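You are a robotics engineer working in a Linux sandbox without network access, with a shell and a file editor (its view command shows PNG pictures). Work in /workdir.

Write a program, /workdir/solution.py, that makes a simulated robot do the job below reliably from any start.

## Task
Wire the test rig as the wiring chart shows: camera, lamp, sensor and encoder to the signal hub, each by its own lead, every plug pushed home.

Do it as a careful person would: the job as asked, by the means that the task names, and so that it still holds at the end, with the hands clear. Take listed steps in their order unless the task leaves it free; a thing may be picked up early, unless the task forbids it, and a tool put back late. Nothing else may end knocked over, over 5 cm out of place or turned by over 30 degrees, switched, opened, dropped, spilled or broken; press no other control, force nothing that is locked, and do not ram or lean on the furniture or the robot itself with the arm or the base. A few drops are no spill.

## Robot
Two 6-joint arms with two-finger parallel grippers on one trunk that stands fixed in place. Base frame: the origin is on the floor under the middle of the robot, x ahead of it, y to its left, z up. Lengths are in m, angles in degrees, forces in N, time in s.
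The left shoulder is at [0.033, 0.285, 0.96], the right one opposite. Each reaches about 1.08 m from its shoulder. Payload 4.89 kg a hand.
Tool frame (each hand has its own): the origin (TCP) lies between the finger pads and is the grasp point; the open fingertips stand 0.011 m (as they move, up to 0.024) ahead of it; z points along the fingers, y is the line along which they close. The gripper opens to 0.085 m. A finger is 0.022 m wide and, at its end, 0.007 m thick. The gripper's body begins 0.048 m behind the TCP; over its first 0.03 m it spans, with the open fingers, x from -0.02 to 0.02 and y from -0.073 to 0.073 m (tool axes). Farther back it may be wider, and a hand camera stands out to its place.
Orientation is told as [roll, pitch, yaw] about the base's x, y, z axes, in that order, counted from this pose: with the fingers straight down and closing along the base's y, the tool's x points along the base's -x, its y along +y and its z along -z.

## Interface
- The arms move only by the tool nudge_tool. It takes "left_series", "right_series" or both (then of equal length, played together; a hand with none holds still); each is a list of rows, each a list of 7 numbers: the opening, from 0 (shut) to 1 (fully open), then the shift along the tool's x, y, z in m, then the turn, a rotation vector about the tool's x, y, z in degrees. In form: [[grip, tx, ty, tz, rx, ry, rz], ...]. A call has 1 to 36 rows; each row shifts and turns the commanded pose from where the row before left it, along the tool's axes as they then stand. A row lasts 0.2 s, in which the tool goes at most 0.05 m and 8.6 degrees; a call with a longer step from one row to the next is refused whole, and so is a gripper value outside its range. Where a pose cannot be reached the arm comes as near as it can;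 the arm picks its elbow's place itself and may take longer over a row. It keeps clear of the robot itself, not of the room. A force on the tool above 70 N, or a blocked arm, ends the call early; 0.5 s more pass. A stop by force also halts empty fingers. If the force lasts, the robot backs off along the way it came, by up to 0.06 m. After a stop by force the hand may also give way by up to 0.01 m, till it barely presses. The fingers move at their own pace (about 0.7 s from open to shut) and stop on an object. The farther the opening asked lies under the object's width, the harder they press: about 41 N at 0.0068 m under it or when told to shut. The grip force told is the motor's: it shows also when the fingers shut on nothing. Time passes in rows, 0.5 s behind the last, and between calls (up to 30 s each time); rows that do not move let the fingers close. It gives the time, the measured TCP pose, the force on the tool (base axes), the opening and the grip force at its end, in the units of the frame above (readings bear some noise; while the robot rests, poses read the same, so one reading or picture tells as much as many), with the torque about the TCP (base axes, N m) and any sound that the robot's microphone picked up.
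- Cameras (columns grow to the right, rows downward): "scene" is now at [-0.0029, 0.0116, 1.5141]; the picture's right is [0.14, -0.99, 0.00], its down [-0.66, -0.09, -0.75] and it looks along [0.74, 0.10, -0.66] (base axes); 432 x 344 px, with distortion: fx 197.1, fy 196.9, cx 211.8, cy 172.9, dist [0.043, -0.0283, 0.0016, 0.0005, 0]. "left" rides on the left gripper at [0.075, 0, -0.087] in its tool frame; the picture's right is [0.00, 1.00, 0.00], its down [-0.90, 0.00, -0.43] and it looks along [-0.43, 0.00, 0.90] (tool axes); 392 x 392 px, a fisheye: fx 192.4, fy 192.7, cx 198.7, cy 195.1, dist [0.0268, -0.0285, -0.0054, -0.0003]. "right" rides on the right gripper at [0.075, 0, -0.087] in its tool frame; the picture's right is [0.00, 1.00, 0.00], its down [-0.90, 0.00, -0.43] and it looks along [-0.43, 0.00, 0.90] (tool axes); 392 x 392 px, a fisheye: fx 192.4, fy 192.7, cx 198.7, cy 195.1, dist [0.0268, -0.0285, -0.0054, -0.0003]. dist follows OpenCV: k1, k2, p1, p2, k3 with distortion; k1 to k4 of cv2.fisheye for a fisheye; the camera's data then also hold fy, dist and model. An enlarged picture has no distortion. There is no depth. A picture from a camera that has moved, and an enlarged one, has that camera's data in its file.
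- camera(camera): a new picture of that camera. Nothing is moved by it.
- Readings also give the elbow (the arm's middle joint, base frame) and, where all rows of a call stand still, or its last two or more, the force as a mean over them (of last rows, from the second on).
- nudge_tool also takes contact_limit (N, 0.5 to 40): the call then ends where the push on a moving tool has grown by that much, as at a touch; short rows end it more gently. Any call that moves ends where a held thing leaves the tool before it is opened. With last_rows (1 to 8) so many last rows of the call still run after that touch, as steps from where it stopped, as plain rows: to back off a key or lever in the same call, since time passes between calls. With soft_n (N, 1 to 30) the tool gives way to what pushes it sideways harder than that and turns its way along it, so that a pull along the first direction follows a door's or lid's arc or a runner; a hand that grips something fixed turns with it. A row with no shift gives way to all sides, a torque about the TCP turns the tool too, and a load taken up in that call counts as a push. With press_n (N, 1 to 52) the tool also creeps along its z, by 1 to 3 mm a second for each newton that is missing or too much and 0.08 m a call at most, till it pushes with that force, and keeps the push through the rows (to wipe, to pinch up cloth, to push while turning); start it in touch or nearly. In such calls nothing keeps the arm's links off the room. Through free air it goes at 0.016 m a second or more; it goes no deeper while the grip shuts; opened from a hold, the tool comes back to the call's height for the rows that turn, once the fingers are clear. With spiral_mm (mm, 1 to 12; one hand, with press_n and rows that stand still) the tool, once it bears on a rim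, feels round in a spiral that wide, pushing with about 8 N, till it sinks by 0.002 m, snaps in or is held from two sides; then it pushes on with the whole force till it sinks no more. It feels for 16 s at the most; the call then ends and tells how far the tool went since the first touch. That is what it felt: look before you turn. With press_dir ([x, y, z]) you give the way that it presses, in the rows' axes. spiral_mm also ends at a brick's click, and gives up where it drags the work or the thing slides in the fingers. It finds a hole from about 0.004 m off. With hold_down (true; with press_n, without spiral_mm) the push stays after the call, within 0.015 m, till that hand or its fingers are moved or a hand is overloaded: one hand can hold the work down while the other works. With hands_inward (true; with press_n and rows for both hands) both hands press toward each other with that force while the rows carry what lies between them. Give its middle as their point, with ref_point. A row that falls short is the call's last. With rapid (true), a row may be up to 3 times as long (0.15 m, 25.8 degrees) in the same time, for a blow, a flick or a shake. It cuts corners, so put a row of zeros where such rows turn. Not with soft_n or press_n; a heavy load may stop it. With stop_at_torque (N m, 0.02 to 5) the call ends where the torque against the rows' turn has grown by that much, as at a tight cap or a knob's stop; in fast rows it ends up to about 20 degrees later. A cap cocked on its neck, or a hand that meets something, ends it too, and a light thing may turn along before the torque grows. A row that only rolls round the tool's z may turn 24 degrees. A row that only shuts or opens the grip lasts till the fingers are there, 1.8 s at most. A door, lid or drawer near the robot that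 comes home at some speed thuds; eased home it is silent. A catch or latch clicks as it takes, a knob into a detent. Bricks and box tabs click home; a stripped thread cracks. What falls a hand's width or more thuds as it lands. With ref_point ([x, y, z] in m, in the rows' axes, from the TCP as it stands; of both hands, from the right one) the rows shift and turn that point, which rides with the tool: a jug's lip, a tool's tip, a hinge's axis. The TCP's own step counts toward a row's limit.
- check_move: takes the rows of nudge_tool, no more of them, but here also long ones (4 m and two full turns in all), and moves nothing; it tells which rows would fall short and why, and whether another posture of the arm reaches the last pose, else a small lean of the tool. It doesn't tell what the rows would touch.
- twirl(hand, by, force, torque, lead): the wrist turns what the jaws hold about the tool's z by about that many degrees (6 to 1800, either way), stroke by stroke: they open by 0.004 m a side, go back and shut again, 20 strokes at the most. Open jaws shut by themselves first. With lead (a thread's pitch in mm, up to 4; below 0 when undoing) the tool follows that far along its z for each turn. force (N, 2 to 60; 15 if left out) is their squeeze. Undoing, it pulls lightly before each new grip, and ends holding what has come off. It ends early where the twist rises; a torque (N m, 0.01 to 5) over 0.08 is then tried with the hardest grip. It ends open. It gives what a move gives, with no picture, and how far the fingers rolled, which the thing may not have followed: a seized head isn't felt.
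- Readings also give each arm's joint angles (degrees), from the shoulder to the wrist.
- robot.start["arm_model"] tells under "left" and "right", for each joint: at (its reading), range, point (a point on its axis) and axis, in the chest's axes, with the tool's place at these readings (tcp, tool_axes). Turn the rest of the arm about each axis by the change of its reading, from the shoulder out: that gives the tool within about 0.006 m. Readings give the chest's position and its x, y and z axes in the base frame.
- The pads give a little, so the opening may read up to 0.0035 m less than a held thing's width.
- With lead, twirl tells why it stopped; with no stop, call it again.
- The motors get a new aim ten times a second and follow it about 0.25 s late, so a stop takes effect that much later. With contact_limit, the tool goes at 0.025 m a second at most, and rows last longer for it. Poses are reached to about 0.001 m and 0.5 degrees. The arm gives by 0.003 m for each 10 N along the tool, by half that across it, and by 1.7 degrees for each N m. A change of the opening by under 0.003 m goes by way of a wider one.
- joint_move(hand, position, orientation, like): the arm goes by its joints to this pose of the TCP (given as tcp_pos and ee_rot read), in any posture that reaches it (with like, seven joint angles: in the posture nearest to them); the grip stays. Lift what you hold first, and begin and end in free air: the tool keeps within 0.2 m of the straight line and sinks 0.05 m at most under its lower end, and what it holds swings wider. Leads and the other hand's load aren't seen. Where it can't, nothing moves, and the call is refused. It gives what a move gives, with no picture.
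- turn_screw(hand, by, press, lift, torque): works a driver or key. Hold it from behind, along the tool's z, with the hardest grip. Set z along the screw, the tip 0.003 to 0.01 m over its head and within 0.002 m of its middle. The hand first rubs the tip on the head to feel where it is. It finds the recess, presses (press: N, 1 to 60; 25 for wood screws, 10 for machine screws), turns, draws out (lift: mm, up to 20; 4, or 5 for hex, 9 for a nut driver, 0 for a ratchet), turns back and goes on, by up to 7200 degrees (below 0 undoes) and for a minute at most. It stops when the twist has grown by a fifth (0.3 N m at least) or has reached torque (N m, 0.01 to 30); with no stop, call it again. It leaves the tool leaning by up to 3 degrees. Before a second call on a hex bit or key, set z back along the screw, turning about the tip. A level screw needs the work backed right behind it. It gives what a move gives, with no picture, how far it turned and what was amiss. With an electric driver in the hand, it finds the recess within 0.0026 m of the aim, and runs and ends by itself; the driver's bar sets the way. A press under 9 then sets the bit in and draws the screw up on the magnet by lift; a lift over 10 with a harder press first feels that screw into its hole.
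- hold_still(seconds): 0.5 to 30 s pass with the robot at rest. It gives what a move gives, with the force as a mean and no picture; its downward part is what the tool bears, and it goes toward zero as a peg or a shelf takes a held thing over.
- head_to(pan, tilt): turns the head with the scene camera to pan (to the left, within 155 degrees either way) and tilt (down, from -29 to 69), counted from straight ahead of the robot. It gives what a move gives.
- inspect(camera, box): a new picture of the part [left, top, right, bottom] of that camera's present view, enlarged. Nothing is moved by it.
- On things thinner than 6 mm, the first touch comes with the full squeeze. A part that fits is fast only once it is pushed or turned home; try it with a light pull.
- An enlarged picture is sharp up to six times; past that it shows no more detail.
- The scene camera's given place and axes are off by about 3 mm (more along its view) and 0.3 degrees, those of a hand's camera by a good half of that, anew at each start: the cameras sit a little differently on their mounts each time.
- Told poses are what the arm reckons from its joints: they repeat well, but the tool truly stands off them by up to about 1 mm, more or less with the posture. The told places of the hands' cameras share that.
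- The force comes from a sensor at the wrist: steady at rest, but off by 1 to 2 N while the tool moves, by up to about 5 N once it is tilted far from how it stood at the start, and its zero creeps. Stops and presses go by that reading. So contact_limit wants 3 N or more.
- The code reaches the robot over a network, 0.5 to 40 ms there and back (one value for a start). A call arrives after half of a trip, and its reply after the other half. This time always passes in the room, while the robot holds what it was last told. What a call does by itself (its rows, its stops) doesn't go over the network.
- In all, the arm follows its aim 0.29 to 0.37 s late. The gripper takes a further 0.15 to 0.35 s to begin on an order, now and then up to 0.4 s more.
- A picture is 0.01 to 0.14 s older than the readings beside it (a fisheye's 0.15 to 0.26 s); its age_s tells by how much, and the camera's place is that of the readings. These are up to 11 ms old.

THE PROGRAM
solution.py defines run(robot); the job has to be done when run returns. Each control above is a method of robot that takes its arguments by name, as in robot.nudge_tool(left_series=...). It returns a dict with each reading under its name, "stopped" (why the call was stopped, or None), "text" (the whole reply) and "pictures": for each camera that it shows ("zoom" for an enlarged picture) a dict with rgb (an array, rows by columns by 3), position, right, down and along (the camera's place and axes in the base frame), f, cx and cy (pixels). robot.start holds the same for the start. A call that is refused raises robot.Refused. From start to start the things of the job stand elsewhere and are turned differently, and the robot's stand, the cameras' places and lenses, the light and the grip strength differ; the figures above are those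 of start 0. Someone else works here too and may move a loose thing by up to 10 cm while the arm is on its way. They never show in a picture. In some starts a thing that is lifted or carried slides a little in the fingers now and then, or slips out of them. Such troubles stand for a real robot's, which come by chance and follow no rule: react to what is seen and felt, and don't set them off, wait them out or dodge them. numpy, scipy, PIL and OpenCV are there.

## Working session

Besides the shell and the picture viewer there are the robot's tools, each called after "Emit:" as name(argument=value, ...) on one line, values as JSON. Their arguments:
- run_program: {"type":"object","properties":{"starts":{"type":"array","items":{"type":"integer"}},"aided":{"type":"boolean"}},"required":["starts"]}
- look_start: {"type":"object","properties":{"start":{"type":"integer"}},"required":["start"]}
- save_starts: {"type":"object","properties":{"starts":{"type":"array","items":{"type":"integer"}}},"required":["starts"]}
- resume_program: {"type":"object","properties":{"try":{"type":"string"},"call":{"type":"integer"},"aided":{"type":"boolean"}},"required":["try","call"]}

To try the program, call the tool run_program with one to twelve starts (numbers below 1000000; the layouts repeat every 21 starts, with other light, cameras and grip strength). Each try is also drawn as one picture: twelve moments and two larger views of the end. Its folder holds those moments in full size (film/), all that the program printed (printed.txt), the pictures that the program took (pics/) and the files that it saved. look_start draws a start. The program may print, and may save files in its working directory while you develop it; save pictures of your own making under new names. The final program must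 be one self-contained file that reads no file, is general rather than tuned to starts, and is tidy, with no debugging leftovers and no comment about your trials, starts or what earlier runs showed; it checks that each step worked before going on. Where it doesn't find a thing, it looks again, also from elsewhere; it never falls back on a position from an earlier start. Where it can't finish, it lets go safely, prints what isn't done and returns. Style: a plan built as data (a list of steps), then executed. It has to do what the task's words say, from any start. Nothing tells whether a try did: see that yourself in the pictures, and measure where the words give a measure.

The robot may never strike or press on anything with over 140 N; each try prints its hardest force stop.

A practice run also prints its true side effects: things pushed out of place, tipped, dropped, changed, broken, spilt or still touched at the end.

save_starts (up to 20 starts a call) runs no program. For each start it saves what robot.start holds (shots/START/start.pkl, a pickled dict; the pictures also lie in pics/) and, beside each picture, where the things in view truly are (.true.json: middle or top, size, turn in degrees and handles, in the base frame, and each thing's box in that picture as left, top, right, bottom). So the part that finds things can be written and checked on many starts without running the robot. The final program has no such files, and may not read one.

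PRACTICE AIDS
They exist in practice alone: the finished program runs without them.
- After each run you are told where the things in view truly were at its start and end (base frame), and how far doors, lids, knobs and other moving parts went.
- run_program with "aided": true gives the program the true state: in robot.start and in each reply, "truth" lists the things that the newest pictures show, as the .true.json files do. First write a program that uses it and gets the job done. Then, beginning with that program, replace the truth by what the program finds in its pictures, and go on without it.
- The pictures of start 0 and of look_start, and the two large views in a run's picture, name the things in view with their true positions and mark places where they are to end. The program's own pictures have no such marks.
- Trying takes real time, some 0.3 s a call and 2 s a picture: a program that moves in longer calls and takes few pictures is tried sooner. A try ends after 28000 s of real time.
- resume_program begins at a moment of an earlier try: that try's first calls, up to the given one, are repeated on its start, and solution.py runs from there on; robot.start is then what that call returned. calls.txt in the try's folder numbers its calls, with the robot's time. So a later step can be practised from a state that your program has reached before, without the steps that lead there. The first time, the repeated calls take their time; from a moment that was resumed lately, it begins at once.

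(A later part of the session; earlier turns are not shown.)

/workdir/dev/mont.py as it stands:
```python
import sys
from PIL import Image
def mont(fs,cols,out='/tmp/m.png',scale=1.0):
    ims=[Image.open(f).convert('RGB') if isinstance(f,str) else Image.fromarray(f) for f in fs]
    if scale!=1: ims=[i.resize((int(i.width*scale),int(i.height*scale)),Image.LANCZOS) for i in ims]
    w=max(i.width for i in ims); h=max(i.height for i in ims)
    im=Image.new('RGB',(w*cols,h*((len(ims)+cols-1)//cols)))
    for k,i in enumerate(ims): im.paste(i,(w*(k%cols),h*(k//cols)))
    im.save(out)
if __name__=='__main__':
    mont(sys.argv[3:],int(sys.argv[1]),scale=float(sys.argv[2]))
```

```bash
            course = self.bench.trace(self.colour, plug, [end for end in ends if end is not plug])
            for step in range(2, len(course) - 2, 2):
                length = 0.005 * (step + 1)
                if not any(plug is end for end in self.loose):
                    length = CABLE_LENGTH - length
                if length > 0.01:
                    yield Pose(course[step].at, turned(yaw=heading(course[step + 1].at - course[step - 1].at))), length

    def cable_holds(self):
        for spot, length in self.cable_spots():
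            beside = self.bench.seen_at(spot.world(flanks(0.005, 0.018, 0.014, 0.0)))
            under = self.bench.seen_at(spot.world(patch((-0.012, 0.012), (-0.003, 0.003), 0.0)))
            stray = np.mean(beside > 0) + np.mean((under > 0) & (under != self.label))
            if spot.at[0] < self.bench.front + 0.008 or stray > 0.08:
                continue
            lengths = [length] if self.plugged else [length, CABLE_LENGTH - length]
            hangs = [length - SLEEVE_END for length in lengths]
            cost = 10 * stray + 15 * (max(lengths) - (0 if self.plugged else CABLE_LENGTH / 2))
            for arm, turn in product(self.arms, (0, 180)):
                grip = spot.then(Pose(np.zeros(3), turned(yaw=turn)))
                stance = Stance(grip.at, grip.yaw, 0).lifted_to(LOW_TIPS)
                if arm.reach_left(stance) > SPARE_REACH and self.is_clear(stance, CABLE_OPENING):
                    way = heading(grip.local(np.mean([plug.at for plug in self.loose], 0))) if self.loose else 90
                    ends = [Pose(0.9 * hang * level(way), turned(yaw=way)) for hang in hangs]
                    yield Hold(cost + abs(wrap(grip.yaw)) / 900 + self.doubt(grip, CABLE_OPENING), arm, grip, stance,
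                               CABLE_OPENING, ends, CABLE_LENGTH - length - 0.04, max(hangs) + 0.025)

    def is_trapped(self):
        """Whether a lead that is plugged in crosses this one."""
        across = patch((0.0, 0.0), (-0.003, 0.003), 0.0)
        return any(np.isin(self.bench.seen_at(spot.world(across)), self.fixed_labels).any()
                   for plug in self.loose
                   for spot in self.bench.trace(self.colour, plug, [end for end in self.loose if end is not plug]))

    def serves(self, arm, socket, tilt):
        seated = plug_stance(self.rig.seat(socket), tilt)
        return arm.reach_left(seated.shifted(0.01 * AHEAD)) > SPARE_REACH

    def best_connection(self):
        """The cheapest hold from which a plug can go straight into a socket, with that socket; or None."""
        options = []
        for hold, socket in product(self.plug_holds(), self.free):
            if self.serves(hold.arm, socket, hold.stance.tilt):
                cost = hold.cost + distance(hold.spot.at, self.rig.sockets[socket])
                cost -= 0.5 * hold.arm.side * self.rig.sockets[socket][1]
                for other, rest in product(self.loose, self.free):
                    if other is not hold.spot and rest != socket:
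                        crossed = hold.spot.local(other.at)[1] * (self.rig.sockets[rest] - self.rig.sockets[socket])[1] < 0
                        cost += 0.6 * crossed
                options.append((cost, hold, socket))
        return min(options, key=lambda option: option[0], default=None)

    def places(self, hold):
        """Poses to which a held spot could be laid, the best first."""
        room = self.bench.room(self.colour if hold.hang and not self.plugged else None)
        goal = self.rig.sockets[self.free].mean(0) - 0.1 * AHEAD
        middle = np.mean([end.at for end in hold.ends], 0)
        scatter = 0.025 + 0.12 * hold.hang
        xs, ys = np.arange(-0.05 - scatter, self.bench.front + scatter, -0.015), np.arange(-0.3, 0.301, 0.015)
        middles = np.array(list(product(xs, ys, [hold.spot.at[2]])))
        options = []
        for pin in range(-90, 91, 15):
            axes = turned(yaw=pin - hold.ends[0].yaw)
            spots = middles - axes @ middle
            ends = np.array([spots + axes @ end.at + along * level(pin) for end in hold.ends for along in (-0.015, 0.015)])
            crowding = 1 - np.minimum(self.bench.lookup(room, ends).min(0) / (scatter + 0.01), 1)
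            costs = 3 * crowding + 3 * distance(middles, goal) + abs(pin) / 200
            fine = (ends[..., 0].max(0) < -0.04) & (ends[..., 0].min(0) > self.bench.front + 0.02)
            fine &= (spots[:, 0] > self.bench.front + 0.01) & (spots[:, 0] < -0.04)
            for anchor in self.anchors:
                fine &= distance(spots, anchor) < hold.slack
                fine &= distance(middles + hold.hang * UP, anchor) < hold.slack
            options += [(cost, Pose(spot, axes)) for cost, spot in zip(costs[fine], spots[fine])]
        return sorted(options, key=lambda option: option[0])

    def suits(self, hold, place):
        """Whether the arm can lay its hold down at a place, and the plugs can go on from there."""
        stance = Stance(place.world(hold.spot.local(hold.stance.at)), place.yaw, hold.stance.tilt)
        ends = [place.then(end) for end in hold.ends]
        over_ends = stance.shifted(np.mean([end.at for end in ends], 0) - place.at + hold.hang * UP)
        return (min(hold.arm.reach_left(stance), hold.arm.reach_left(over_ends)) > SPARE_REACH
                and self.is_clear(stance, hold.opening, hold.spot)
                and all(any(self.serves(arm, socket, 20) and arm.reach_left(plug_stance(end, 20)) > 2 * SPARE_REACH
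                            for arm in self.arms) for socket in self.free for end in ends))

    def best_place(self, hold):
        return next(((cost, place) for cost, place in self.places(hold)[:600] if self.suits(hold, place)), None)

    def best_move(self, holds):
        """The cheapest of the holds by which the lead can be laid somewhere better, with that place; or None."""
        options = []
        for hold in sorted(holds, key=lambda hold: hold.cost)[:24]:
            if len(options) < 4 and all(distance(hold.spot.at + hold.hang * UP, at) < hold.slack for at in self.anchors):
                found = self.best_place(hold)
                if found:
                    options.append((hold.cost + found[0], hold, found[1]))
        return min(options, key=lambda option: option[0], default=None)


E
cat > src/g_job.py <<'E'
# ---------------------------------------------------------------- the job

PARKING = np.array([0.50, 0.37, 1.10])
SEARCH_POINTS = [(0.8, 0.0, 0.77), (0.8, 0.3, 0.77), (0.8, -0.3, 0.77), (0.6, 0.0, 0.8), (1.0, 0.0, 0.75), (0.7, 0.0, 0.95)]
SURVEY_POINTS = [(-0.11, y, 0.0) for y in (0.28, 0.0, -0.28)]
HOVER = 0.045
CARRY_HEIGHT = 0.07
TRAVEL_HEIGHT = 0.14
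STANDOFF = 0.035
HOME_TOLERANCE = 0.0035


def execute(plan):
    """Runs a list of steps; each is an action followed by its arguments."""
    for action, *arguments in plan:
        action(*arguments)


class Job:
    def __init__(self, robot):
        self.body = Body(robot)
        self.head = Head(self.body)
        self.arms = [Arm(self.body, name) for name in HANDS]
        self.rig = self.bench = None
        self.links = []
        self.failures = []
        self.lifted_clear = set()
        self.in_hand = None

    # ------------------------------------------------------------ getting ready

    def park(self, arm):
        """Takes an arm up and out of the head camera's way."""
        way = [Stance(arm.frame.local(PARKING * [1, arm.side, 1]), 0.0, 0.0)]
        if self.rig and arm.stance.tip_height < TRAVEL_HEIGHT:
            way.insert(0, arm.stance.lifted_to(TRAVEL_HEIGHT))
        arm.move(*way)

    def find_rig(self):
        """Finds the sockets and reads the chart, turning the head to other places until that works."""
        for point in SEARCH_POINTS:
            middle = np.array(point)
            self.head.turn_to(middle)
            frame = BASE.shifted(middle)
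            for _ in range(2):
                pictures = self.head.pictures(frame, SURVEY_POINTS, 0.2)
                views = [View(picture) for picture in pictures]
                rings = rings_in(views, frame.world(SOCKET_HEIGHT * UP))
                if len(rings) < 5:
                    break
                rig = Rig(views[0], rings)
                frame = rig.frame
                chart_middle = np.array([0.2, 0.0, 0.19])
                chart = View(self.head.pictures(frame, [chart_middle], 0.26)[0], frame)
                links = read_chart(chart, chart_middle, rig, [View(picture, frame) for picture in pictures])
                if links:
                    self.rig, self.links = rig, links
                    for arm in self.arms:
                        arm.frame = frame
                    return
        raise Setback("the rig and its chart were not found")

    def sight_rig(self, arm):
        """Places the rig anew for an arm, by the rings that its own camera sees."""
        arm.opening = PLUG_OPENING
        for x, y, z in ((-0.08, 0.0, 0.17), (-0.10, 0.04 * arm.side, 0.19), (-0.06, -0.03 * arm.side, 0.16)):
            arm.move(Stance(np.array([x, y, z]), 0.0, 20.0), settle=True)
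            offset = self.rig.offset_in(arm.look(SOCKET_HEIGHT * UP, 0.12))
            if offset:
                arm.frame = arm.frame.then(offset)
                return
        raise Setback(f"the {arm.name} hand camera does not find the sockets")

    def feel_bench(self, arm):
        """Touches a bare spot of the bench, to learn how low the fingertips may go."""
        spots = patch((self.bench.front + 0.04, -0.06), (-0.1, 0.1), 0.0).reshape(-1, 3)
        spot = spots[np.argmax(self.bench.lookup(self.bench.room(), spots))]
        stance = Stance(spot, 0.0, 0.0)
        arm.move(stance.lifted_to(0.06), stance.lifted_to(0.02))
        if arm.feel(stance.lifted_to(0.005), limit=4.0)["stopped"]:
            return
        if arm.feel(stance.lifted_to(-0.008), limit=4.0, pace=0.0015)["stopped"]:
            arm.floor = float(np.clip(arm.stance.tip_height, -0.004, 0.004))

    # ------------------------------------------------------------ looking

    def take_stock(self, views):
        bench = Bench(views)
        bench.plugged_ends, bench.loose_ends = {}, {}
        for link in self.links:
            ends = {socket: bench.plugged(link.colour, self.rig.seat(socket)) for socket in (link.port, link.device)}
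            bench.plugged_ends[link] = {socket: plug for socket, plug in ends.items() if plug}
            bench.loose_ends[link] = bench.loose_plugs(link.colour, list(bench.plugged_ends[link].values()))
        self.bench = bench

    def survey(self):
        self.take_stock([View(picture, self.rig.frame) for picture in self.head.pictures(self.rig.frame, SURVEY_POINTS, 0.2)])

    def survey_by_hand(self, arm):
        arm.move(Stance(np.array([-0.1, 0.05 * arm.side, 0.33]), 0.0, 0.0), settle=True)
        self.take_stock([arm.look(np.array(point) * [1, 0.8, 1], 0.22) for point in SURVEY_POINTS])

    def sockets_to_do(self, link):
        """The link's sockets in which no plug is home."""
        plugged = self.bench.plugged_ends[link]
        return [socket for socket in (link.port, link.device)
                if socket not in plugged or self.rig.seat(socket).local(plugged[socket].at)[0] < -HOME_TOLERANCE]

    # ------------------------------------------------------------ steps with a plug

    def hover(self, arm, stance, opening):
        arm.opening = opening
        arm.move(stance.lifted_to(TRAVEL_HEIGHT), stance.shifted(HOVER * UP), settle=True)

    def lower_onto(self, arm, stance):
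        """Lowers the open fingers from their hover round what they are to grip."""
        arm.feel(stance.shifted((HOVER - 0.005) * UP), stance.shifted(0.004 * UP))
        arm.feel(stance, pace=0.002)
        if arm.pose.at[2] > stance.at[2] + 0.004:
            raise Setback("the fingers came down on something")

    def grip_plug(self, arm, colour, expected, tilt):
        self.hover(arm, plug_stance(expected, tilt), PLUG_OPENING)
        view = arm.look(expected.at, 0.05)
        fit = fit_plug(view, colour, [expected], [0.006, 0.006, 0.0012, 4, 4, 10])
        plug = fit.pose
        if fit.filled < 0.7 or fit.matched < 0.05 or distance(plug.at, expected.at) > 0.012:
            raise Setback(f"the {colour} plug is not where it was seen")
        if fit.covered > 0.08:
            raise Setback(f"a lead lies over the {colour} plug")
        beside = view.seen_at(plug.world(flanks(0.011, 0.021, 0.013, CABLE_RADIUS - PLUG_HALF[2])))
        tips = (TIPS_OVER_CABLE if np.mean(beside > 0) > 0.02 else LOW_TIPS) + arm.floor
        self.lower_onto(arm, plug_stance(Pose(at_height(plug.at, expected.at[2]), plug.axes), tilt, tips))
        gap = arm.grip(0.0)
        if abs(gap - 2 * PLUG_HALF[1]) > 0.0025:
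            raise Setback(f"the fingers shut to {gap:.4f} m, not on the {colour} plug alone")
        held = arm.pose.local(plug.at) * [1, 0, 1]
        self.in_hand = Pose(held, arm.pose.axes.T @ turned(yaw=arm.stance.yaw))

    def check_held_plug(self, arm, colour, view):
        """Measures how the plug sits in the fingers."""
        expected = arm.pose.then(self.in_hand)
        guesses = [expected] + [expected.then(Pose(np.zeros(3), turned(pitch=pitch))) for pitch in (-12, 12)]
        fit = fit_plug(view, colour, guesses, [0.0025, 0.002, 0.002, 0.5, 5, 0.7], gripped=True)
        if fit.matched < 0.015 or fit.filled < 0.3:
            raise Setback(f"the {colour} plug has slipped")
        self.in_hand = arm.pose.inverse().then(fit.pose)

    def stance_for(self, plug):
        """The stance that gives the held plug a level pose."""
        tool = plug.then(self.in_hand.inverse())
        tilt = float(np.clip(-np.degrees(np.arcsin(tool.axes[2, 0])), -2, 40))
        stance = Stance(plug.at, heading(tool.axes[:, 1]) - 90, tilt)
        pin = (PLUG_HALF[0] + PIN_LENGTH) * AHEAD
        return stance.shifted(plug.world(pin) - stance.pose.then(self.in_hand).world(pin))

    def carry_plug(self, arm, place):
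        """Lifts the plug over the boxes' height and takes it to a pose, keeping off the faces on the way."""
        start, goal = arm.stance.lifted_to(CARRY_HEIGHT), self.stance_for(place)
        way = [start, goal.lifted_to(CARRY_HEIGHT), goal]
        if abs(goal.at[1] - start.at[1]) > 0.06:
            middle = Stance(*((a + b) / 2 for a, b in zip(start, way[1]._replace(yaw=arm.unwound(goal.yaw)))))
            way.insert(1, middle.shifted(min(0.0, -0.11 - middle.at[0]) * AHEAD))
        arm.move(*way, pace=0.03, settle=True)

    def plug_in(self, arm, colour, socket):
        """From the standoff, aims the pin by the hand camera and pushes the plug home."""
        seat = self.rig.seat(socket)
        for _ in range(3):
            view = arm.look(arm.pose.world(self.in_hand.world(0.01 * AHEAD)), 0.036)
            self.check_held_plug(arm, colour, view)
            ring = spot_ring(view, self.rig.sockets[socket], 0.006, 0.0075)
            aim = self.stance_for(seat if ring is None else seat.shifted(ring - self.rig.sockets[socket]))
            if block_clearance(aim.pose.world(HULLS[PLUG_OPENING])) < -0.001:
                raise Setback(f"the {colour} plug sits too far back in the fingers")
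            arm.move(aim.shifted(-0.025 * AHEAD), aim.shifted(-(PIN_LENGTH + 0.005) * AHEAD), pace=0.008)
            if self.push_home(arm, aim) or self.search_hole(arm, aim):
                return
            arm.move(aim.shifted(-STANDOFF * AHEAD), pace=0.01, settle=True)
        raise Setback(f"the {colour} plug does not go in")

    @staticmethod
    def is_home(arm, aim, reply):
        short = aim.at[0] - arm.pose.at[0]
        return short < (0.007 if "snap" in reply["text"] else 0.0015)

    def push_home(self, arm, aim):
        start = aim.shifted((arm.pose.at[0] - aim.at[0] + 0.001) * AHEAD)
        return self.is_home(arm, aim, arm.feel(start, aim.shifted(0.012 * AHEAD), limit=20.0, pace=0.0015))

    def search_hole(self, arm, aim):
        forward = [float(part) for part in arm.pose.axes.T @ AHEAD]
        return self.is_home(arm, aim, arm.nudge([np.zeros(6)] * 3, press_n=20, press_dir=forward, spiral_mm=7))

    def seat_plug(self, arm, socket):
        """Pushes home a gripped plug that already sticks in its socket."""
        plug = arm.pose.then(self.in_hand)
        if not self.push_home(arm, arm.stance.shifted((self.rig.seat(socket).at[0] - plug.at[0]) * AHEAD)):
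            raise Setback("the plug does not go home")

    def lay_plug(self, arm, colour, place):
        self.carry_plug(arm, place.shifted(0.015 * UP))
        self.check_held_plug(arm, colour, arm.look(arm.pose.world(self.in_hand.at), 0.036))
        goal = self.stance_for(place)
        arm.feel(goal.lifted_to(max(goal.tip_height, LOW_TIPS + arm.floor)), pace=0.003)

    def let_go(self, arm, opening):
        arm.grip(opening)
        self.in_hand = None
        arm.move(arm.stance.shifted(0.03 * UP), pace=0.015)

    # ------------------------------------------------------------ steps with a cable

    def grip_cable(self, arm, colour, hold):
        self.hover(arm, hold.stance, CABLE_OPENING)
        spot = fit_cable(arm.look(hold.spot.at, 0.045), colour, hold.spot)
        if spot is None:
            raise Setback(f"the {colour} cable is not where it was seen")
        self.lower_onto(arm, Stance(spot.at, spot.yaw, 0.0).lifted_to(0.0007 + arm.floor))
        if arm.grip(0.0) > 3 * CABLE_RADIUS:
            raise Setback(f"the fingers shut on more than the {colour} cable")

    def lift_cable(self, arm, colour, hold):
        """Lifts the lead until its loose plugs hang free, and makes sure that it came along."""
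        arm.move(arm.stance.lifted_to(hold.hang + (0.0 if hold.slack < CABLE_LENGTH / 4 else 0.02)), pace=0.02, settle=True)
        tips = arm.pose.then(Pose((FINGER_LENGTH - CABLE_RADIUS) * UP, np.eye(3)))
        shown = arm.look(tips.at, 0.03).seen_at(tips.world(patch((0.012, 0.022), (-0.005, 0.005), 0.0)))
        if np.mean(shown == LABELS[colour]) < 0.12:
            raise Setback(f"the {colour} cable is not in the fingers")

    def lay_cable(self, arm, hold, place):
        """Sets the hanging plugs down and draws back from them, so that they come to lie flat."""
        ends = [place.world(end.at) for end in hold.ends]
        first = max(ends, key=lambda end: distance(end, place.at))
        over = Stance(first, place.yaw, 0.0)
        arm.move(over.lifted_to(arm.stance.tip_height), pace=0.025, settle=True)
        down = Stance(place.at, place.yaw, 0.0)
        arm.move(over.lifted_to(hold.hang - 0.005), down.lifted_to(0.025), pace=0.02)
        arm.feel(down.lifted_to(0.008))

    # ------------------------------------------------------------ plans

    def next_plan(self, link):
        """The hold and the steps that get a link on from the newest look, or None."""
        planner = Planner(self.rig, self.arms, self.bench, self.links, link, self.failures)
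        colour = link.colour
        for socket, arm in product(self.sockets_to_do(link), sorted(self.arms, key=lambda arm: -arm.side)):
            plug = planner.plugged.get(socket)
            if plug and planner.serves(arm, socket, TILTS[0]):
                plug = Pose(plug.at, np.eye(3))
                hold = Hold(0.0, arm, plug, plug_stance(plug, TILTS[0]), PLUG_OPENING, [BASE], 0.0, 0.0)
                return hold, [(self.grip_plug, arm, colour, plug, TILTS[0]), (self.seat_plug, arm, socket)]
        plans = []
        trapped = not planner.plugged and link not in self.lifted_clear and planner.is_trapped()
        connection = planner.best_connection()
        if connection:
            cost, hold, socket = connection
            plans.append((cost + 6 * trapped, hold, [
                (self.grip_plug, hold.arm, colour, hold.spot, hold.stance.tilt),
                (self.carry_plug, hold.arm, self.rig.seat(socket).shifted(-STANDOFF * AHEAD)),
                (self.plug_in, hold.arm, colour, socket)]))
        move = None if plans and plans[0][0] < 2.5 else planner.best_move(planner.plug_holds())
        if move:
            cost, hold, place = move
            plans.append((2.5 + cost + 6 * trapped, hold, [
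                (self.grip_plug, hold.arm, colour, hold.spot, hold.stance.tilt),
                (self.lay_plug, hold.arm, colour, place)]))
        move = None if plans and min(plan[0] for plan in plans) < 4 else planner.best_move(planner.cable_holds())
        if move:
            cost, hold, place = move
            plans.append((4 + cost / 2, hold, [
                (self.grip_cable, hold.arm, colour, hold),
                (self.lift_cable, hold.arm, colour, hold),
                (self.lay_cable, hold.arm, hold, place),
                (self.lifted_clear.add, link)]))
        return min(plans, key=lambda plan: plan[0])[1:] if plans else None

    def recover(self, arm):
        """Sets down what the hand may hold, in front of the rig, and lets go."""
        if arm.opening == 0.0:
            stance = arm.stance
            if self.in_hand and stance.tip_height > 0.012:
                stance = stance.shifted(min(0.0, -0.07 - stance.at[0]) * AHEAD)
            if stance.tip_height > 0.012 and arm.reading("finger_gap") > 0.0005:
                arm.move(stance, stance.lifted_to(min(stance.tip_height, 0.05)), pace=0.02)
                arm.feel(stance.lifted_to(0.004))
            self.let_go(arm, PLUG_OPENING)

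    def connect(self, link, tries):
        """Works on a link until both of its plugs are seen to be home."""
        for attempt in range(tries):
            if not self.sockets_to_do(link):
                return
            found = self.next_plan(link)
            if found is None:
                arm = self.arms[attempt % 2]
                execute([(self.survey_by_hand, arm), (self.park, arm)])
                found = self.next_plan(link)
            if found:
                hold, plan = found
                try:
                    execute(plan + [(self.let_go, hold.arm, hold.opening)])
                except Setback as setback:
                    print(f"{link.colour} lead: {setback}; looking again")
                    self.failures.append((hold.spot.at, hold.opening))
                    self.recover(hold.arm)
                self.park(hold.arm)
            self.survey()


def run(robot):
    job = Job(robot)
    preparation = [(job.park, arm) for arm in job.arms] + [(job.find_rig,), (job.survey,)]
    preparation += [(step, arm) for arm in job.arms for step in (job.sight_rig, job.feel_bench, job.park)]
    try:
        execute(preparation)
        execute([(job.connect, link, tries) for tries in (8, 5) for link in job.links])
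    except Setback as setback:
        print(f"stopped: {setback}")
    undone = [link.colour for link in job.links if job.bench is None or job.sockets_to_do(link)]
    if undone or not job.links:
        print("not done:", ", ".join(f"the {colour} lead" for colour in undone) or "all leads")
    else:
        print("all leads are connected as the chart shows")
E
cat > dev/debug.py <<'E'


# ======== development suffix
import time as _time, traceback as _tb, pickle as _pickle
_log = open('log.txt', 'w')
_J = {}
def L(*a):
    print(*a, file=_log, flush=True)
def _f(x):
    if isinstance(x, Hold): return f"Hold(c={x.cost:.2f} {x.arm.name} {_f(x.spot)} t={x.stance.tilt} hang={x.hang:.3f})"
    if isinstance(x, Stance): return f"S({np.round(1000*x.at,1).tolist()},{x.yaw:.1f},{x.tilt:.1f})"
    if isinstance(x, Pose): return f"P({np.round(1000*x.at,1).tolist()},{np.round(Rotation.from_matrix(x.axes).as_euler('xyz',degrees=True),1).tolist()})"
    if isinstance(x, Arm): return x.name
    if isinstance(x, Link): return x.colour
    if isinstance(x, np.ndarray): return str(np.round(1000*x,1).tolist())
    if isinstance(x, (list, tuple)): return '['+', '.join(_f(i) for i in x)+']'
    if isinstance(x, dict): return '{'+', '.join(f'{k}:{_f(v)}' for k,v in x.items())+'}'
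    return str(x)
def execute(plan):
    for action, *arguments in plan:
        L(f"#{_J.get('n',0)} t={_J.get('t',0)}", action.__name__, *map(_f, arguments))
        action(*arguments)
_call = Body.call
def _logged_call(self, control, **k):
    r = _call(self, control, **k)
    _J['n'] = _J.get('n', 0) + 1; _J['t'] = r.get('clock', _J.get('t'))
    if 'truth' in r: _J['truth'] = r['truth']
    if control == 'nudge_tool':
        h = 'left' if 'left_series' in k else 'right'
        heard = [l for l in r['text'].split('\n') if l.startswith(('heard', 'the '))]
        arm = [a for a in _J['job'].arms if a.name == h][0]
        if heard or r['stopped'] or len(k) > 1 or len(k[h+'_series']) == 1:
            L(f"      #{_J['n']} {h} {_f(arm.stance)} F{r[h+'_contact_force']} gap {r[h+'_finger_gap']}", *heard, (r['stopped'] or '')[:90])
    return r
Body.call = _logged_call
_fit = fit_plug
def fit_plug(view, colour, guesses, slack, gripped=False):
    r = _fit(view, colour, guesses, slack, gripped)
    if view.size[0] == view.size[1]:
        L(f"      #{_J['n']} fit {_f(r.pose)} d={_f(guesses[0].inverse().then(r.pose))} fill {r.filled:.2f} cov {r.covered:.2f} m {r.matched:.3f}")
        arm = min(_J['job'].arms, key=lambda a: distance(a.pose.at, view.pose.at))
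        _pickle.dump(dict(n=_J['n'], colour=colour, guesses=[tuple(g) for g in guesses], slack=slack, gripped=gripped, fit=tuple(r.pose), frame=tuple(arm.frame), tool=tuple(arm.pose), arm=arm.name, truth=_J.get('truth')), open(f"fit{_J['n']:03d}.pkl", 'wb'))
    return r
_spot = spot_ring
def spot_ring(view, expected, reach, radius):
    r = _spot(view, expected, reach, radius)
    if radius < 0.01: L('      ring', None if r is None else _f(r - expected))
    return r
_stock = Job.take_stock
def _logged_stock(self, views):
    _stock(self, views)
    b = self.bench
    L(f"#{_J['n']} stock front {b.front:.3f}")
    for l in self.links:
        L('      ', l.colour, 'in', {k: round(1000*float(self.rig.seat(k).local(p.at)[0]),1) for k,p in b.plugged_ends[l].items()}, 'loose', [(round(1000*p.at[0]), round(1000*p.at[1]), round(p.yaw)) for p in b.loose_ends[l]])
    img = np.stack([cv2.remap(np.ascontiguousarray(v.rgb), *[v.project(b.RASTER).astype(np.float32)[..., i] for i in (0, 1)], cv2.INTER_LINEAR) for v in views])
    best = np.argmax([v.margin(b.RASTER) for v in views], 0)
    img = np.take_along_axis(img, best[None, ..., None], 0)[0].copy()
    px = lambda p: tuple(int(c) for c in ((p - b.RASTER[0, 0]) * 1000)[:2])
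    for l in self.links:
        for p in b.loose_ends[l]: cv2.arrowedLine(img, px(p.at), px(p.at + 0.035 * p.ahead), (255, 255, 255), 1)
    cv2.imwrite(f"map{_J['n']:03d}.png", np.ascontiguousarray(img.transpose(1, 0, 2)[::-1, ::-1, ::-1])[:330])
    _pickle.dump(dict(frame=tuple(self.rig.frame), sockets=self.rig.sockets, arms={a.name: (tuple(a.frame), a.floor) for a in self.arms}, failures=list(self.failures), clear=[l.colour for l in self.lifted_clear]), open(f"stock{_J['n']:03d}.pkl", 'wb'))
Job.take_stock = _logged_stock
_init = Job.__init__
def _logged_init(self, robot):
    _J['job'] = self; _pickle.dump({k: v for k, v in robot.start.items()}, open('start.pkl', 'wb')); _init(self, robot)
Job.__init__ = _logged_init
_run = run
def run(robot):
    import builtins
    global print
    def print(*a, **k):
        builtins.print(*a, **k)
        if 'file' not in k: L('>>>', *a)
    try:
        _run(robot)
    except Exception:
        L(_tb.format_exc()); raise
    j = _J['job']
    L('frames', _f(j.rig.frame), [(_f(a.frame), round(1000*a.floor, 1)) for a in j.arms], 'end', _J['t'], _J['n'])
E
cat > build.sh <<'E'
#!/bin/sh
cd /workdir
cat src/[a-z]_*.py > solution.py
[ "$1" = final ] || cat dev/debug.py >> solution.py
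python3 -m py_compile solution.py && wc -l solution.py
E
chmod +x build.sh; ./build.sh
cat > dev/t_plan.py <<'E'
import sys,glob,time,json,pickle; sys.path.insert(0,'/workdir/dev')
from cam import load; from mont import mont
import os; os.chdir('/tmp')
exec(open('/workdir/solution.py').read())
os.chdir('/workdir')
class R:
    class Refused(Exception): pass
for D in sorted(glob.glob('runs/007_*/pics/')):
    s=int(D[14:-6])
    r=R(); r.start=pickle.load(open(f'shots/{s}/start.pkl','rb'))
    os.chdir('/tmp'); job=Job(r); os.chdir('/workdir')
    pics=[load(D+n+'_zoom.png') for n in ('004','005')]
    vs=[View(p) for p in pics]
    rig=job.rig=Rig(vs[0],rings_in(vs,np.array([0.85,0,0.77])))
    vs=[View(p,rig.frame) for p in pics]
    job.links=read_chart(View(load(D+'003_zoom.png'),rig.frame),np.array([0.2,0,0.19]),rig,vs)
    for a in job.arms: a.frame=rig.frame
    _stock(job,vs)
    print(s,rig.frame.at.round(3),[''.join(str(int(a.reach_left(plug_stance(rig.seat(k),20).shifted(0.01*AHEAD))>SPARE_REACH)) for k in range(8)) for a in job.arms])
    for l in job.links:
        t=time.time(); p=job.next_plan(l)
        print('  ',l.colour,round(time.time()-t,1),p and (_f(p[0]),[(x[0].__name__,_f(x[-1])) for x in p[1] if x[0].__name__ in('plug_in','lay_plug','lay_cable')]))
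E
python3 dev/t_plan.py 2>&1 | head -42
```

```text
1318 solution.py
1 [0.872 0.011 0.736] ['11111100', '00111111']
   blue 0.0 ('Hold(c=0.00 left P([-97.0, -28.0, 7.5],[0.0, 0.0, 76.0]) t=20 hang=0.000)', [('plug_in', '2')])
   yellow 0.0 ('Hold(c=0.60 left P([-97.0, -127.0, 7.5],[0.0, 0.0, 92.0]) t=0 hang=0.000)', [('plug_in', '1')])
   green 0.0 ('Hold(c=0.30 right P([-89.0, 76.0, 7.5],[0.0, 0.0, -100.0]) t=0 hang=0.000)', [('plug_in', '6')])
   red 0.0 ('Hold(c=0.00 left P([-128.0, 198.0, 7.5],[0.0, 0.0, -68.0]) t=20 hang=0.000)', [('plug_in', '5')])
10 [0.833 0.013 0.74 ] ['11111110', '01111111']
   blue 0.0 ('Hold(c=0.00 left P([-142.0, -187.0, 7.5],[0.0, 0.0, 68.0]) t=20 hang=0.000)', [('plug_in', '2')])
   yellow 0.0 ('Hold(c=0.15 left P([-90.0, -156.0, 7.5],[0.0, 0.0, 76.0]) t=10 hang=0.000)', [('plug_in', '1')])
   green 0.0 ('Hold(c=0.15 right P([-92.0, 51.0, 7.5],[0.0, 0.0, -124.0]) t=10 hang=0.000)', [('plug_in', '6')])
   red 0.0 ('Hold(c=0.00 right P([-148.0, 162.0, 7.5],[0.0, 0.0, -60.0]) t=20 hang=0.000)', [('plug_in', '5')])
12 [0.879 0.068 0.74 ] ['11111110', '00011111']
   blue 0.0 ('Hold(c=0.00 left P([-126.0, -76.0, 7.5],[0.0, 0.0, 100.0]) t=20 hang=0.000)', [('plug_in', '2')])
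   yellow 0.0 ('Hold(c=0.00 right P([-60.0, -144.0, 7.5],[0.0, 0.0, 108.0]) t=20 hang=0.000)', [('plug_in', '4')])
   green 0.0 ('Hold(c=0.00 left P([-72.0, -33.0, 7.5],[0.0, 0.0, -124.0]) t=20 hang=0.000)', [('plug_in', '3')])
   red 0.0 ('Hold(c=0.00 left P([-150.0, 63.0, 7.5],[0.0, 0.0, -132.0]) t=20 hang=0.000)', [('plug_in', '5')])
13 [0.877 0.015 0.745] ['11111100', '00111111']
   blue 0.0 ('Hold(c=0.00 left P([-83.0, 32.0, 7.5],[0.0, 0.0, 68.0]) t=20 hang=0.000)', [('plug_in', '0')])
   yellow 0.0 ('Hold(c=0.60 right P([-76.0, -85.0, 7.5],[0.0, 0.0, 84.0]) t=0 hang=0.000)', [('plug_in', '4')])
   green 0.0 ('Hold(c=0.00 left P([-81.0, 161.0, 7.5],[0.0, 0.0, -100.0]) t=20 hang=0.000)', [('plug_in', '3')])
   red 0.0 ('Hold(c=0.00 right P([-162.0, 35.0, 7.5],[0.0, 0.0, -84.0]) t=20 hang=0.000)', [('plug_in', '5')])
14 [0.826 0.009 0.735] ['11111110', '01111111']
   blue 0.0 ('Hold(c=0.00 left P([-139.0, -76.0, 7.5],[0.0, 0.0, 100.0]) t=20 hang=0.000)', [('plug_in', '2')])
   yellow 0.0 ('Hold(c=0.00 left P([-97.0, -27.0, 7.5],[0.0, 0.0, 92.0]) t=20 hang=0.000)', [('plug_in', '1')])
   green 0.0 ('Hold(c=0.85 left P([-48.0, 155.0, 7.5],[0.0, 0.0, -68.0]) t=10 hang=0.000)', [('plug_in', '3')])
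   red 0.0 ('Hold(c=0.00 right P([-145.0, 50.0, 7.5],[0.0, 0.0, -116.0]) t=20 hang=0.000)', [('plug_in', '5')])
17 [0.875 0.07  0.741] ['11111110', '00011111']
   blue 0.0 ('Hold(c=0.00 left P([-108.0, -8.0, 7.5],[0.0, 0.0, 100.0]) t=20 hang=0.000)', [('plug_in', '2')])
   yellow 0.0 ('Hold(c=0.60 left P([-79.0, -115.0, 7.5],[0.0, 0.0, 108.0]) t=0 hang=0.000)', [('plug_in', '1')])
   green 0.0 ('Hold(c=0.00 left P([-82.0, 85.0, 7.5],[0.0, 0.0, -84.0]) t=20 hang=0.000)', [('plug_in', '6')])
   red 0.0 ('Hold(c=0.00 left P([-129.0, 82.0, 7.5],[0.0, 0.0, -116.0]) t=20 hang=0.000)', [('plug_in', '5')])
19 [ 0.878 -0.035  0.74 ] ['11111100', '00111111']
   blue 0.0 ('Hold(c=0.00 right P([-121.0, -192.0, 7.5],[0.0, 0.0, 100.0]) t=20 hang=0.000)', [('plug_in', '2')])
   yellow 0.0 ('Hold(c=0.00 left P([-83.0, -38.0, 7.5],[0.0, 0.0, 68.0]) t=20 hang=0.000)', [('plug_in', '1')])
   green 0.0 ('Hold(c=0.60 right P([-93.0, 96.0, 7.5],[0.0, 0.0, -76.0]) t=0 hang=0.000)', [('plug_in', '6')])
   red 0.0 ('Hold(c=0.00 right P([-150.0, -33.0, 7.5],[0.0, 0.0, -116.0]) t=20 hang=0.000)', [('plug_in', '5')])
2 [0.879 0.061 0.741] ['11111110', '00011111']
   blue 0.0 ('Hold(c=0.00 left P([-106.0, -25.0, 7.5],[0.0, 0.0, 76.0]) t=20 hang=0.000)', [('plug_in', '2')])
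   yellow 0.0 ('Hold(c=0.30 left P([-93.0, -130.0, 7.5],[0.0, 0.0, 100.0]) t=0 hang=0.000)', [('plug_in', '1')])
   green 0.0 ('Hold(c=0.00 left P([-48.0, 130.0, 7.5],[0.0, 0.0, -76.0]) t=20 hang=0.000)', [('plug_in', '3')])
   red 0.0 ('Hold(c=0.00 left P([-144.0, 163.0, 7.5],[0.0, 0.0, -108.0]) t=20 hang=0.000)', [('plug_in', '5')])
3 [0.82  0.011 0.743] ['11111110', '01111111']
   blue 0.0 ('Hold(c=0.00 left P([-103.0, -20.0, 7.5],[0.0, 0.0, 124.0]) t=20 hang=0.000)', [('plug_in', '2')])
```

```bash
cd /workdir; wc -l src/* dev/debug.py
```

```text
  122 src/a_head.py
  120 src/b_view.py
  125 src/c_rig.py
  206 src/d_plug.py
  172 src/e_arm.py
  168 src/f_plan.py
  324 src/g_job.py
   81 dev/debug.py
 1318 total
```

Emit:
run_program(starts=[0,3,14,17], aided=true)

```text
start 0: the program ran to its end; ended at 425 s after 285 calls; force stops 0; side effects: red lead a on the floor; red lead b on the floor; picture: runs/009_start0/film.png
truly, at the start (base frame, m): blue lead middle [0.682, -0.098, 0.743]; blue plug middle [0.728, 0.022, 0.747], turned 170.0 degrees; blue plug middle [0.68, 0.031, 0.747], turned 170.0 degrees; yellow lead middle [0.745, -0.258, 0.743]; yellow plug middle [0.789, -0.137, 0.747], turned 171.0 degrees; yellow plug middle [0.742, -0.129, 0.747], turned 171.0 degrees; green lead middle [0.778, 0.22, 0.743]; green plug middle [0.75, 0.095, 0.747], turned -2.0 degrees; green plug middle [0.798, 0.093, 0.747], turned -2.0 degrees; red lead middle [0.665, 0.292, 0.743]; red plug middle [0.648, 0.164, 0.747], turned 3.0 degrees; red plug middle [0.696, 0.167, 0.747], turned 3.0 degrees
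truly, at the end (base frame, m): blue lead middle [0.69, 0.191, 0.753]; blue plug middle [0.808, 0.09, 0.77], turned 90.0 degrees; blue plug middle [0.807, 0.274, 0.771], turned 91.0 degrees; yellow lead middle [0.69, 0.087, 0.755]; yellow plug middle [0.809, -0.01, 0.77], turned 90.0 degrees; yellow plug middle [0.809, 0.184, 0.77], turned 91.0 degrees; green lead middle [0.698, -0.063, 0.766]; green plug middle [0.808, -0.155, 0.771], turned -1.0 degrees; green plug middle [0.808, 0.04, 0.771], turned 2.0 degrees; red lead middle [0.493, -0.273, 0.004]; red plug middle [0.509, -0.262, 0.008], turned 134.0 degrees; red plug middle [0.567, -0.41, 0.007], turned 38.0 degrees; wash bowl middle [0.7, 0.62, 0.938], turned 180.0 degrees
blue lead: the fingers shut on more than the blue cable; looking again
red lead: the left arm fell short; looking again
not done: the red lead

start 3: the program ran to its end; ended at 135 s after 82 calls; force stops 0; side effects: none; picture: runs/009_start3/film.png
truly, at the start (base frame, m): blue lead middle [0.715, -0.139, 0.743]; blue plug middle [0.723, -0.007, 0.747], turned -150.0 degrees; blue plug middle [0.681, -0.031, 0.747], turned -150.0 degrees; yellow lead middle [0.764, -0.285, 0.743]; yellow plug middle [0.791, -0.159, 0.747], turned 179.0 degrees; yellow plug middle [0.743, -0.158, 0.747], turned 179.0 degrees; green lead middle [0.689, 0.199, 0.743]; green plug middle [0.725, 0.082, 0.747], turned 35.0 degrees; green plug middle [0.773, 0.095, 0.747], turned 27.0 degrees; red lead middle [0.606, 0.236, 0.742]; red plug middle [0.669, 0.125, 0.747], turned 40.0 degrees; red plug middle [0.706, 0.155, 0.747], turned 38.0 degrees; wash bowl middle [0.7, 0.62, 0.938], turned 180.0 degrees
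truly, at the end (base frame, m): blue lead middle [0.718, 0.197, 0.771]; blue plug middle [0.808, 0.09, 0.771], turned 90.0 degrees; blue plug middle [0.809, 0.275, 0.771], turned 12.0 degrees; yellow lead middle [0.702, 0.058, 0.752]; yellow plug middle [0.785, -0.119, 0.747], turned 33.0 degrees; yellow plug middle [0.809, 0.185, 0.771], turned 90.0 degrees; green lead middle [0.697, 0.196, 0.743]; green plug middle [0.75, 0.079, 0.747], turned 36.0 degrees; green plug middle [0.773, 0.095, 0.747], turned 27.0 degrees; red lead middle [0.607, 0.237, 0.742]; red plug middle [0.669, 0.125, 0.747], turned 37.0 degrees; red plug middle [0.706, 0.155, 0.747], turned 38.0 degrees; wash bowl middle [0.7, 0.62, 0.938], turned 180.0 degrees
stopped: the right arm fell short
not done: the yellow lead, the green lead, the red lead

start 14: the program ran to its end; ended at 484 s after 320 calls; force stops 0; side effects: none; picture: runs/009_start14/film.png
truly, at the start (base frame, m): blue lead middle [0.683, -0.192, 0.743]; blue plug middle [0.686, -0.063, 0.747], turned -171.0 degrees; blue plug middle [0.639, -0.071, 0.747], turned -171.0 degrees; yellow lead middle [0.76, -0.139, 0.743]; yellow plug middle [0.776, -0.011, 0.747], turned -176.0 degrees; yellow plug middle [0.728, -0.014, 0.747], turned -176.0 degrees; green lead middle [0.703, 0.277, 0.743]; green plug middle [0.732, 0.152, 0.747], turned 24.0 degrees; green plug middle [0.776, 0.171, 0.747], turned 24.0 degrees; red lead middle [0.714, 0.188, 0.748]; red plug middle [0.637, 0.087, 0.747], turned -26.0 degrees; red plug middle [0.681, 0.066, 0.747], turned -26.0 degrees; wash bowl middle [0.7, 0.62, 0.938], turned 180.0 degrees; measuring jug middle [0.9, 0.75, 0.972], turned 20.0 degrees
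truly, at the end (base frame, m): blue lead middle [0.635, 0.065, 0.694]; blue plug middle [0.808, 0.09, 0.771], turned 90.0 degrees; blue plug middle [0.59, 0.063, 0.505], turned -176.0 degrees; yellow lead middle [0.69, 0.09, 0.756]; yellow plug middle [0.808, -0.01, 0.77], turned 89.0 degrees; yellow plug middle [0.808, 0.185, 0.771], turned 90.0 degrees; green lead middle [0.689, -0.061, 0.759]; green plug middle [0.808, -0.155, 0.771], turned 90.0 degrees; green plug middle [0.807, 0.038, 0.77], turned 93.0 degrees; red lead middle [0.69, -0.151, 0.761]; red plug middle [0.808, -0.245, 0.77], turned 90.0 degrees; red plug middle [0.809, -0.06, 0.77], turned 90.0 degrees; wash bowl middle [0.7, 0.62, 0.938], turned 180.0 degrees
not done: the blue lead

start 17: the program ran to its end; ended at 321 s after 188 calls; force stops 0; side effects: none; picture: runs/009_start17/film.png
truly, at the start (base frame, m): blue lead middle [0.751, -0.074, 0.743]; blue plug middle [0.767, 0.055, 0.747], turned -171.0 degrees; blue plug middle [0.72, 0.048, 0.747], turned -171.0 degrees; yellow lead middle [0.839, -0.166, 0.743]; yellow plug middle [0.84, -0.034, 0.747], turned -159.0 degrees; yellow plug middle [0.795, -0.051, 0.747], turned -159.0 degrees; green lead middle [0.81, 0.273, 0.745]; green plug middle [0.793, 0.151, 0.748], turned 6.0 degrees; green plug middle [0.839, 0.143, 0.747], turned 4.0 degrees; red lead middle [0.78, 0.272, 0.743]; red plug middle [0.704, 0.169, 0.747], turned -26.0 degrees; red plug middle [0.746, 0.148, 0.747], turned -21.0 degrees; wash bowl middle [0.75, 0.67, 0.938], turned 180.0 degrees
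truly, at the end (base frame, m): blue lead middle [0.74, 0.237, 0.755]; blue plug middle [0.859, 0.14, 0.77], turned 90.0 degrees; blue plug middle [0.859, 0.325, 0.77], turned 90.0 degrees; yellow lead middle [0.74, 0.144, 0.756]; yellow plug middle [0.859, 0.04, 0.77], turned 90.0 degrees; yellow plug middle [0.858, 0.234, 0.771], turned 91.0 degrees; green lead middle [0.768, -0.017, 0.758]; green plug middle [0.858, -0.105, 0.771], turned -91.0 degrees; green plug middle [0.858, 0.089, 0.771], turned -88.0 degrees; red lead middle [0.739, -0.102, 0.755]; red plug middle [0.858, -0.195, 0.771], turned 90.0 degrees; red plug middle [0.859, -0.01, 0.771], turned 90.0 degrees; wash bowl middle [0.75, 0.67, 0.938], turned 180.0 degrees
green lead: the left arm fell short; looking again
all leads are connected as the chart shows
```

```bash
cd /workdir; cat > dev/maps.sh <<'E'
#!/bin/sh
python3 /workdir/dev/mont.py ${2:-3} ${3:-0.55} /workdir/runs/$1/map*.png
ls /workdir/runs/$1/map*.png | sed 's/.*map//;s/.png//' | tr '\n' ' '
E
chmod +x dev/maps.sh; head -75 runs/009_start17/log.txt | cut -c1-210; dev/maps.sh 009_start17
```

```text
#0 t=0 park left
#1 t=1.2 park right
#2 t=2.6 find_rig
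#9 t=4.7 survey
#12 stock front -0.237
       blue in {} loose [(-155, -16, 100), (-108, -8, 100)]
       yellow in {} loose [(-35, -98, 108), (-79, -115, 108)]
       green in {} loose [(-36, 77, -84), (-82, 85, -84)]
       red in {} loose [(-172, 102, -116), (-129, 82, -108)]
#12 t=4.7 sight_rig left
#14 t=10.0 feel_bench left
      #16 left S([-196.3, 39.6, 29.0],-0.0,-0.0) F[0.0, -0.4, 0.1] gap 0.0256 
      #17 left S([-197.1, 38.6, 22.3],-0.0,-0.0) F[0.1, -0.4, 1.3] gap 0.0256 stopped in row 7 (left hand): the force on the tool changed by as much as was asked; the c
#17 t=14.7 park left
#18 t=18.1 sight_rig right
#20 t=21.7 feel_bench right
      #22 right S([-196.5, 37.9, 28.5],-0.1,0.2) F[-0.2, 0.1, 0.6] gap 0.0248 
      #23 right S([-197.4, 39.2, 23.1],-0.1,-0.3) F[-0.1, 0.5, 0.9] gap 0.0248 stopped in row 7 (right hand): the force on the tool changed by as much as was asked; the 
#23 t=26.5 park right
#24 t=30.5 connect blue 8
#24 t=30.5 grip_plug left blue P([-108.0, -8.0, 7.5],[0.0, 0.0, 100.0]) 20
      #26 fit P([-108.5, -7.0, 4.9],[-0.1, -0.8, 98.6]) d=P([1.1, 0.3, -2.6],[-0.1, -0.8, -1.4]) fill 1.00 cov 0.00 m 0.084
      #27 left S([-107.3, -15.7, 30.4],98.9,20.2) F[-0.5, 1.3, 0.9] gap 0.0256 
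      #28 left S([-107.3, -15.6, 26.3],98.4,19.6) F[-0.1, 1.5, 0.5] gap 0.0256 
      #29 left S([-107.3, -15.6, 26.3],98.4,19.6) F[0.2, 1.2, 1.0] gap 0.0147 
#29 t=40.0 carry_plug left P([-50.0, 74.9, 30.0],[0.0, 0.0, 0.0])
#30 t=44.9 plug_in left blue 2
      #31 fit P([-49.0, 75.9, 30.2],[0.2, -1.2, 0.0]) d=P([0.5, 1.0, -0.1],[-0.0, -1.2, 0.2]) fill 0.77 cov 0.00 m 0.023
      ring [0.0, 1.1, -1.8]
      #33 left S([-22.3, 74.9, 49.6],-0.2,18.1) F[-0.6, -0.4, -1.7] gap 0.0152 heard: snap stopped in row 17 (left hand): the force on the tool changed by as much as was asked; the 
#33 t=50.5 let_go left 0.025
      #34 left S([-21.4, 75.0, 49.5],-0.2,18.4) F[0.1, -0.2, -0.7] gap 0.0248 
#39 stock front -0.237
       blue in {2: -0.1} loose [(-137, 138, 60)]
       yellow in {} loose [(-35, -98, 108), (-80, -115, 108)]
       green in {} loose [(-82, 85, -84), (-36, 77, -84)]
       red in {} loose [(-129, 82, -108), (-172, 102, -116)]
#39 t=56.3 grip_plug left blue P([-137.0, 138.0, 7.5],[0.0, 0.0, 60.0]) 0
      #41 fit P([-137.8, 138.2, 5.3],[-0.5, -1.1, 59.8]) d=P([-0.2, 0.8, -2.2],[-0.5, -1.1, -0.2]) fill 1.00 cov 0.00 m 0.093
      #42 left S([-138.8, 136.1, 31.2],60.0,-0.3) F[0.2, -0.8, 0.8] gap 0.0248 
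      #43 left S([-139.0, 136.2, 27.3],59.5,0.4) F[0.6, -0.8, 1.2] gap 0.0248 
      #44 left S([-139.1, 136.3, 27.6],59.5,0.4) F[-0.6, -0.4, 1.0] gap 0.0152 
#44 t=66.4 carry_plug left P([-50.0, 260.2, 30.0],[0.0, 0.0, 0.0])
#45 t=70.0 plug_in left blue 0
      #46 fit P([-44.6, 262.6, 27.6],[-0.2, -11.8, 0.5]) d=P([5.2, 1.0, -1.1],[-0.0, -11.7, 0.0]) fill 1.00 cov 0.00 m 0.032
      ring [0.0, 0.7, -0.5]
      #48 left S([-19.5, 259.9, 50.5],-0.2,-2.5) F[-2.1, -0.6, 2.3] gap 0.0147 heard: snap stopped in row 17 (left hand): the force on the tool changed by as much as was asked; the 
#48 t=75.5 let_go left 0.025
      #49 left S([-18.8, 259.7, 49.8],-0.2,-2.0) F[-0.2, -1.0, 0.1] gap 0.0248 
#54 stock front -0.237
       blue in {2: 0.1, 0: 0.2} loose []
       yellow in {} loose [(-35, -98, 108), (-80, -115, 108)]
       green in {} loose [(-82, 85, -84), (-36, 77, -84)]
       red in {} loose [(-171, 103, -124), (-129, 82, -108)]
#54 t=80.7 connect yellow 8
#54 t=80.7 grip_plug left yellow P([-80.0, -115.0, 7.5],[0.0, 0.0, 108.0]) 0
      #56 fit P([-81.2, -114.2, 5.5],[-0.2, -1.3, 110.6]) d=P([1.2, 0.9, -2.0],[-0.2, -1.3, 2.6]) fill 1.00 cov 0.00 m 0.091
      #57 left S([-80.7, -115.6, 27.6],110.3,0.1) F[0.3, -0.4, 0.3] gap 0.0248 
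      #58 left S([-80.7, -116.1, 23.4],110.8,0.1) F[0.4, -0.4, -0.1] gap 0.0248 
      #59 left S([-80.4, -116.2, 23.8],110.8,0.1) F[-0.1, -0.1, 0.2] gap 0.0147 
#59 t=92.2 carry_plug left P([-50.0, 170.1, 30.0],[0.0, 0.0, 0.0])
#60 t=97.4 plug_in left yellow 1
      #61 fit P([-49.4, 171.0, 27.8],[-0.4, -10.2, 0.5]) d=P([0.3, 1.2, -1.2],[-0.1, -10.3, 0.4]) fill 1.00 cov 0.00 m 0.033
      ring [0.0, 1.0, -1.4]
      #63 left S([-15.5, 170.0, 46.6],-0.3,-2.2) F[-3.1, 0.3, 2.6] gap 0.0152 heard: snap stopped in row 17 (left hand): the force on the tool changed by as much as was asked; the 
#63 t=103.1 let_go left 0.025
      #64 left S([-15.6, 170.0, 46.6],-0.3,-2.1) F[-0.6, 0.0, 0.0] gap 0.0248 
#69 stock front -0.237
       blue in {2: -0.1, 0: 0.1} loose []
       yellow in {1: -0.0} loose [(-29, -75, -28)]
       green in {} loose [(-82, 85, -84), (-36, 77, -84)]
       red in {} loose [(-171, 103, -124), (-129, 82, -108)]
#69 t=109.3 grip_plug right yellow P([-29.0, -75.0, 7.5],[0.0, 0.0, -28.0]) 20
      #71 fit P([-28.5, -74.9, 6.7],[0.4, -0.8, -32.2]) d=P([0.4, 0.3, -0.8],[0.4, -0.8, -4.2]) fill 1.00 cov 0.00 m 0.086
      #72 right S([-35.5, -69.7, 31.6],-32.4,19.9) F[-1.3, 0.3, 0.6] gap 0.0248 
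012 039 054 069 084 100 115 130 142 158 173 188 
```

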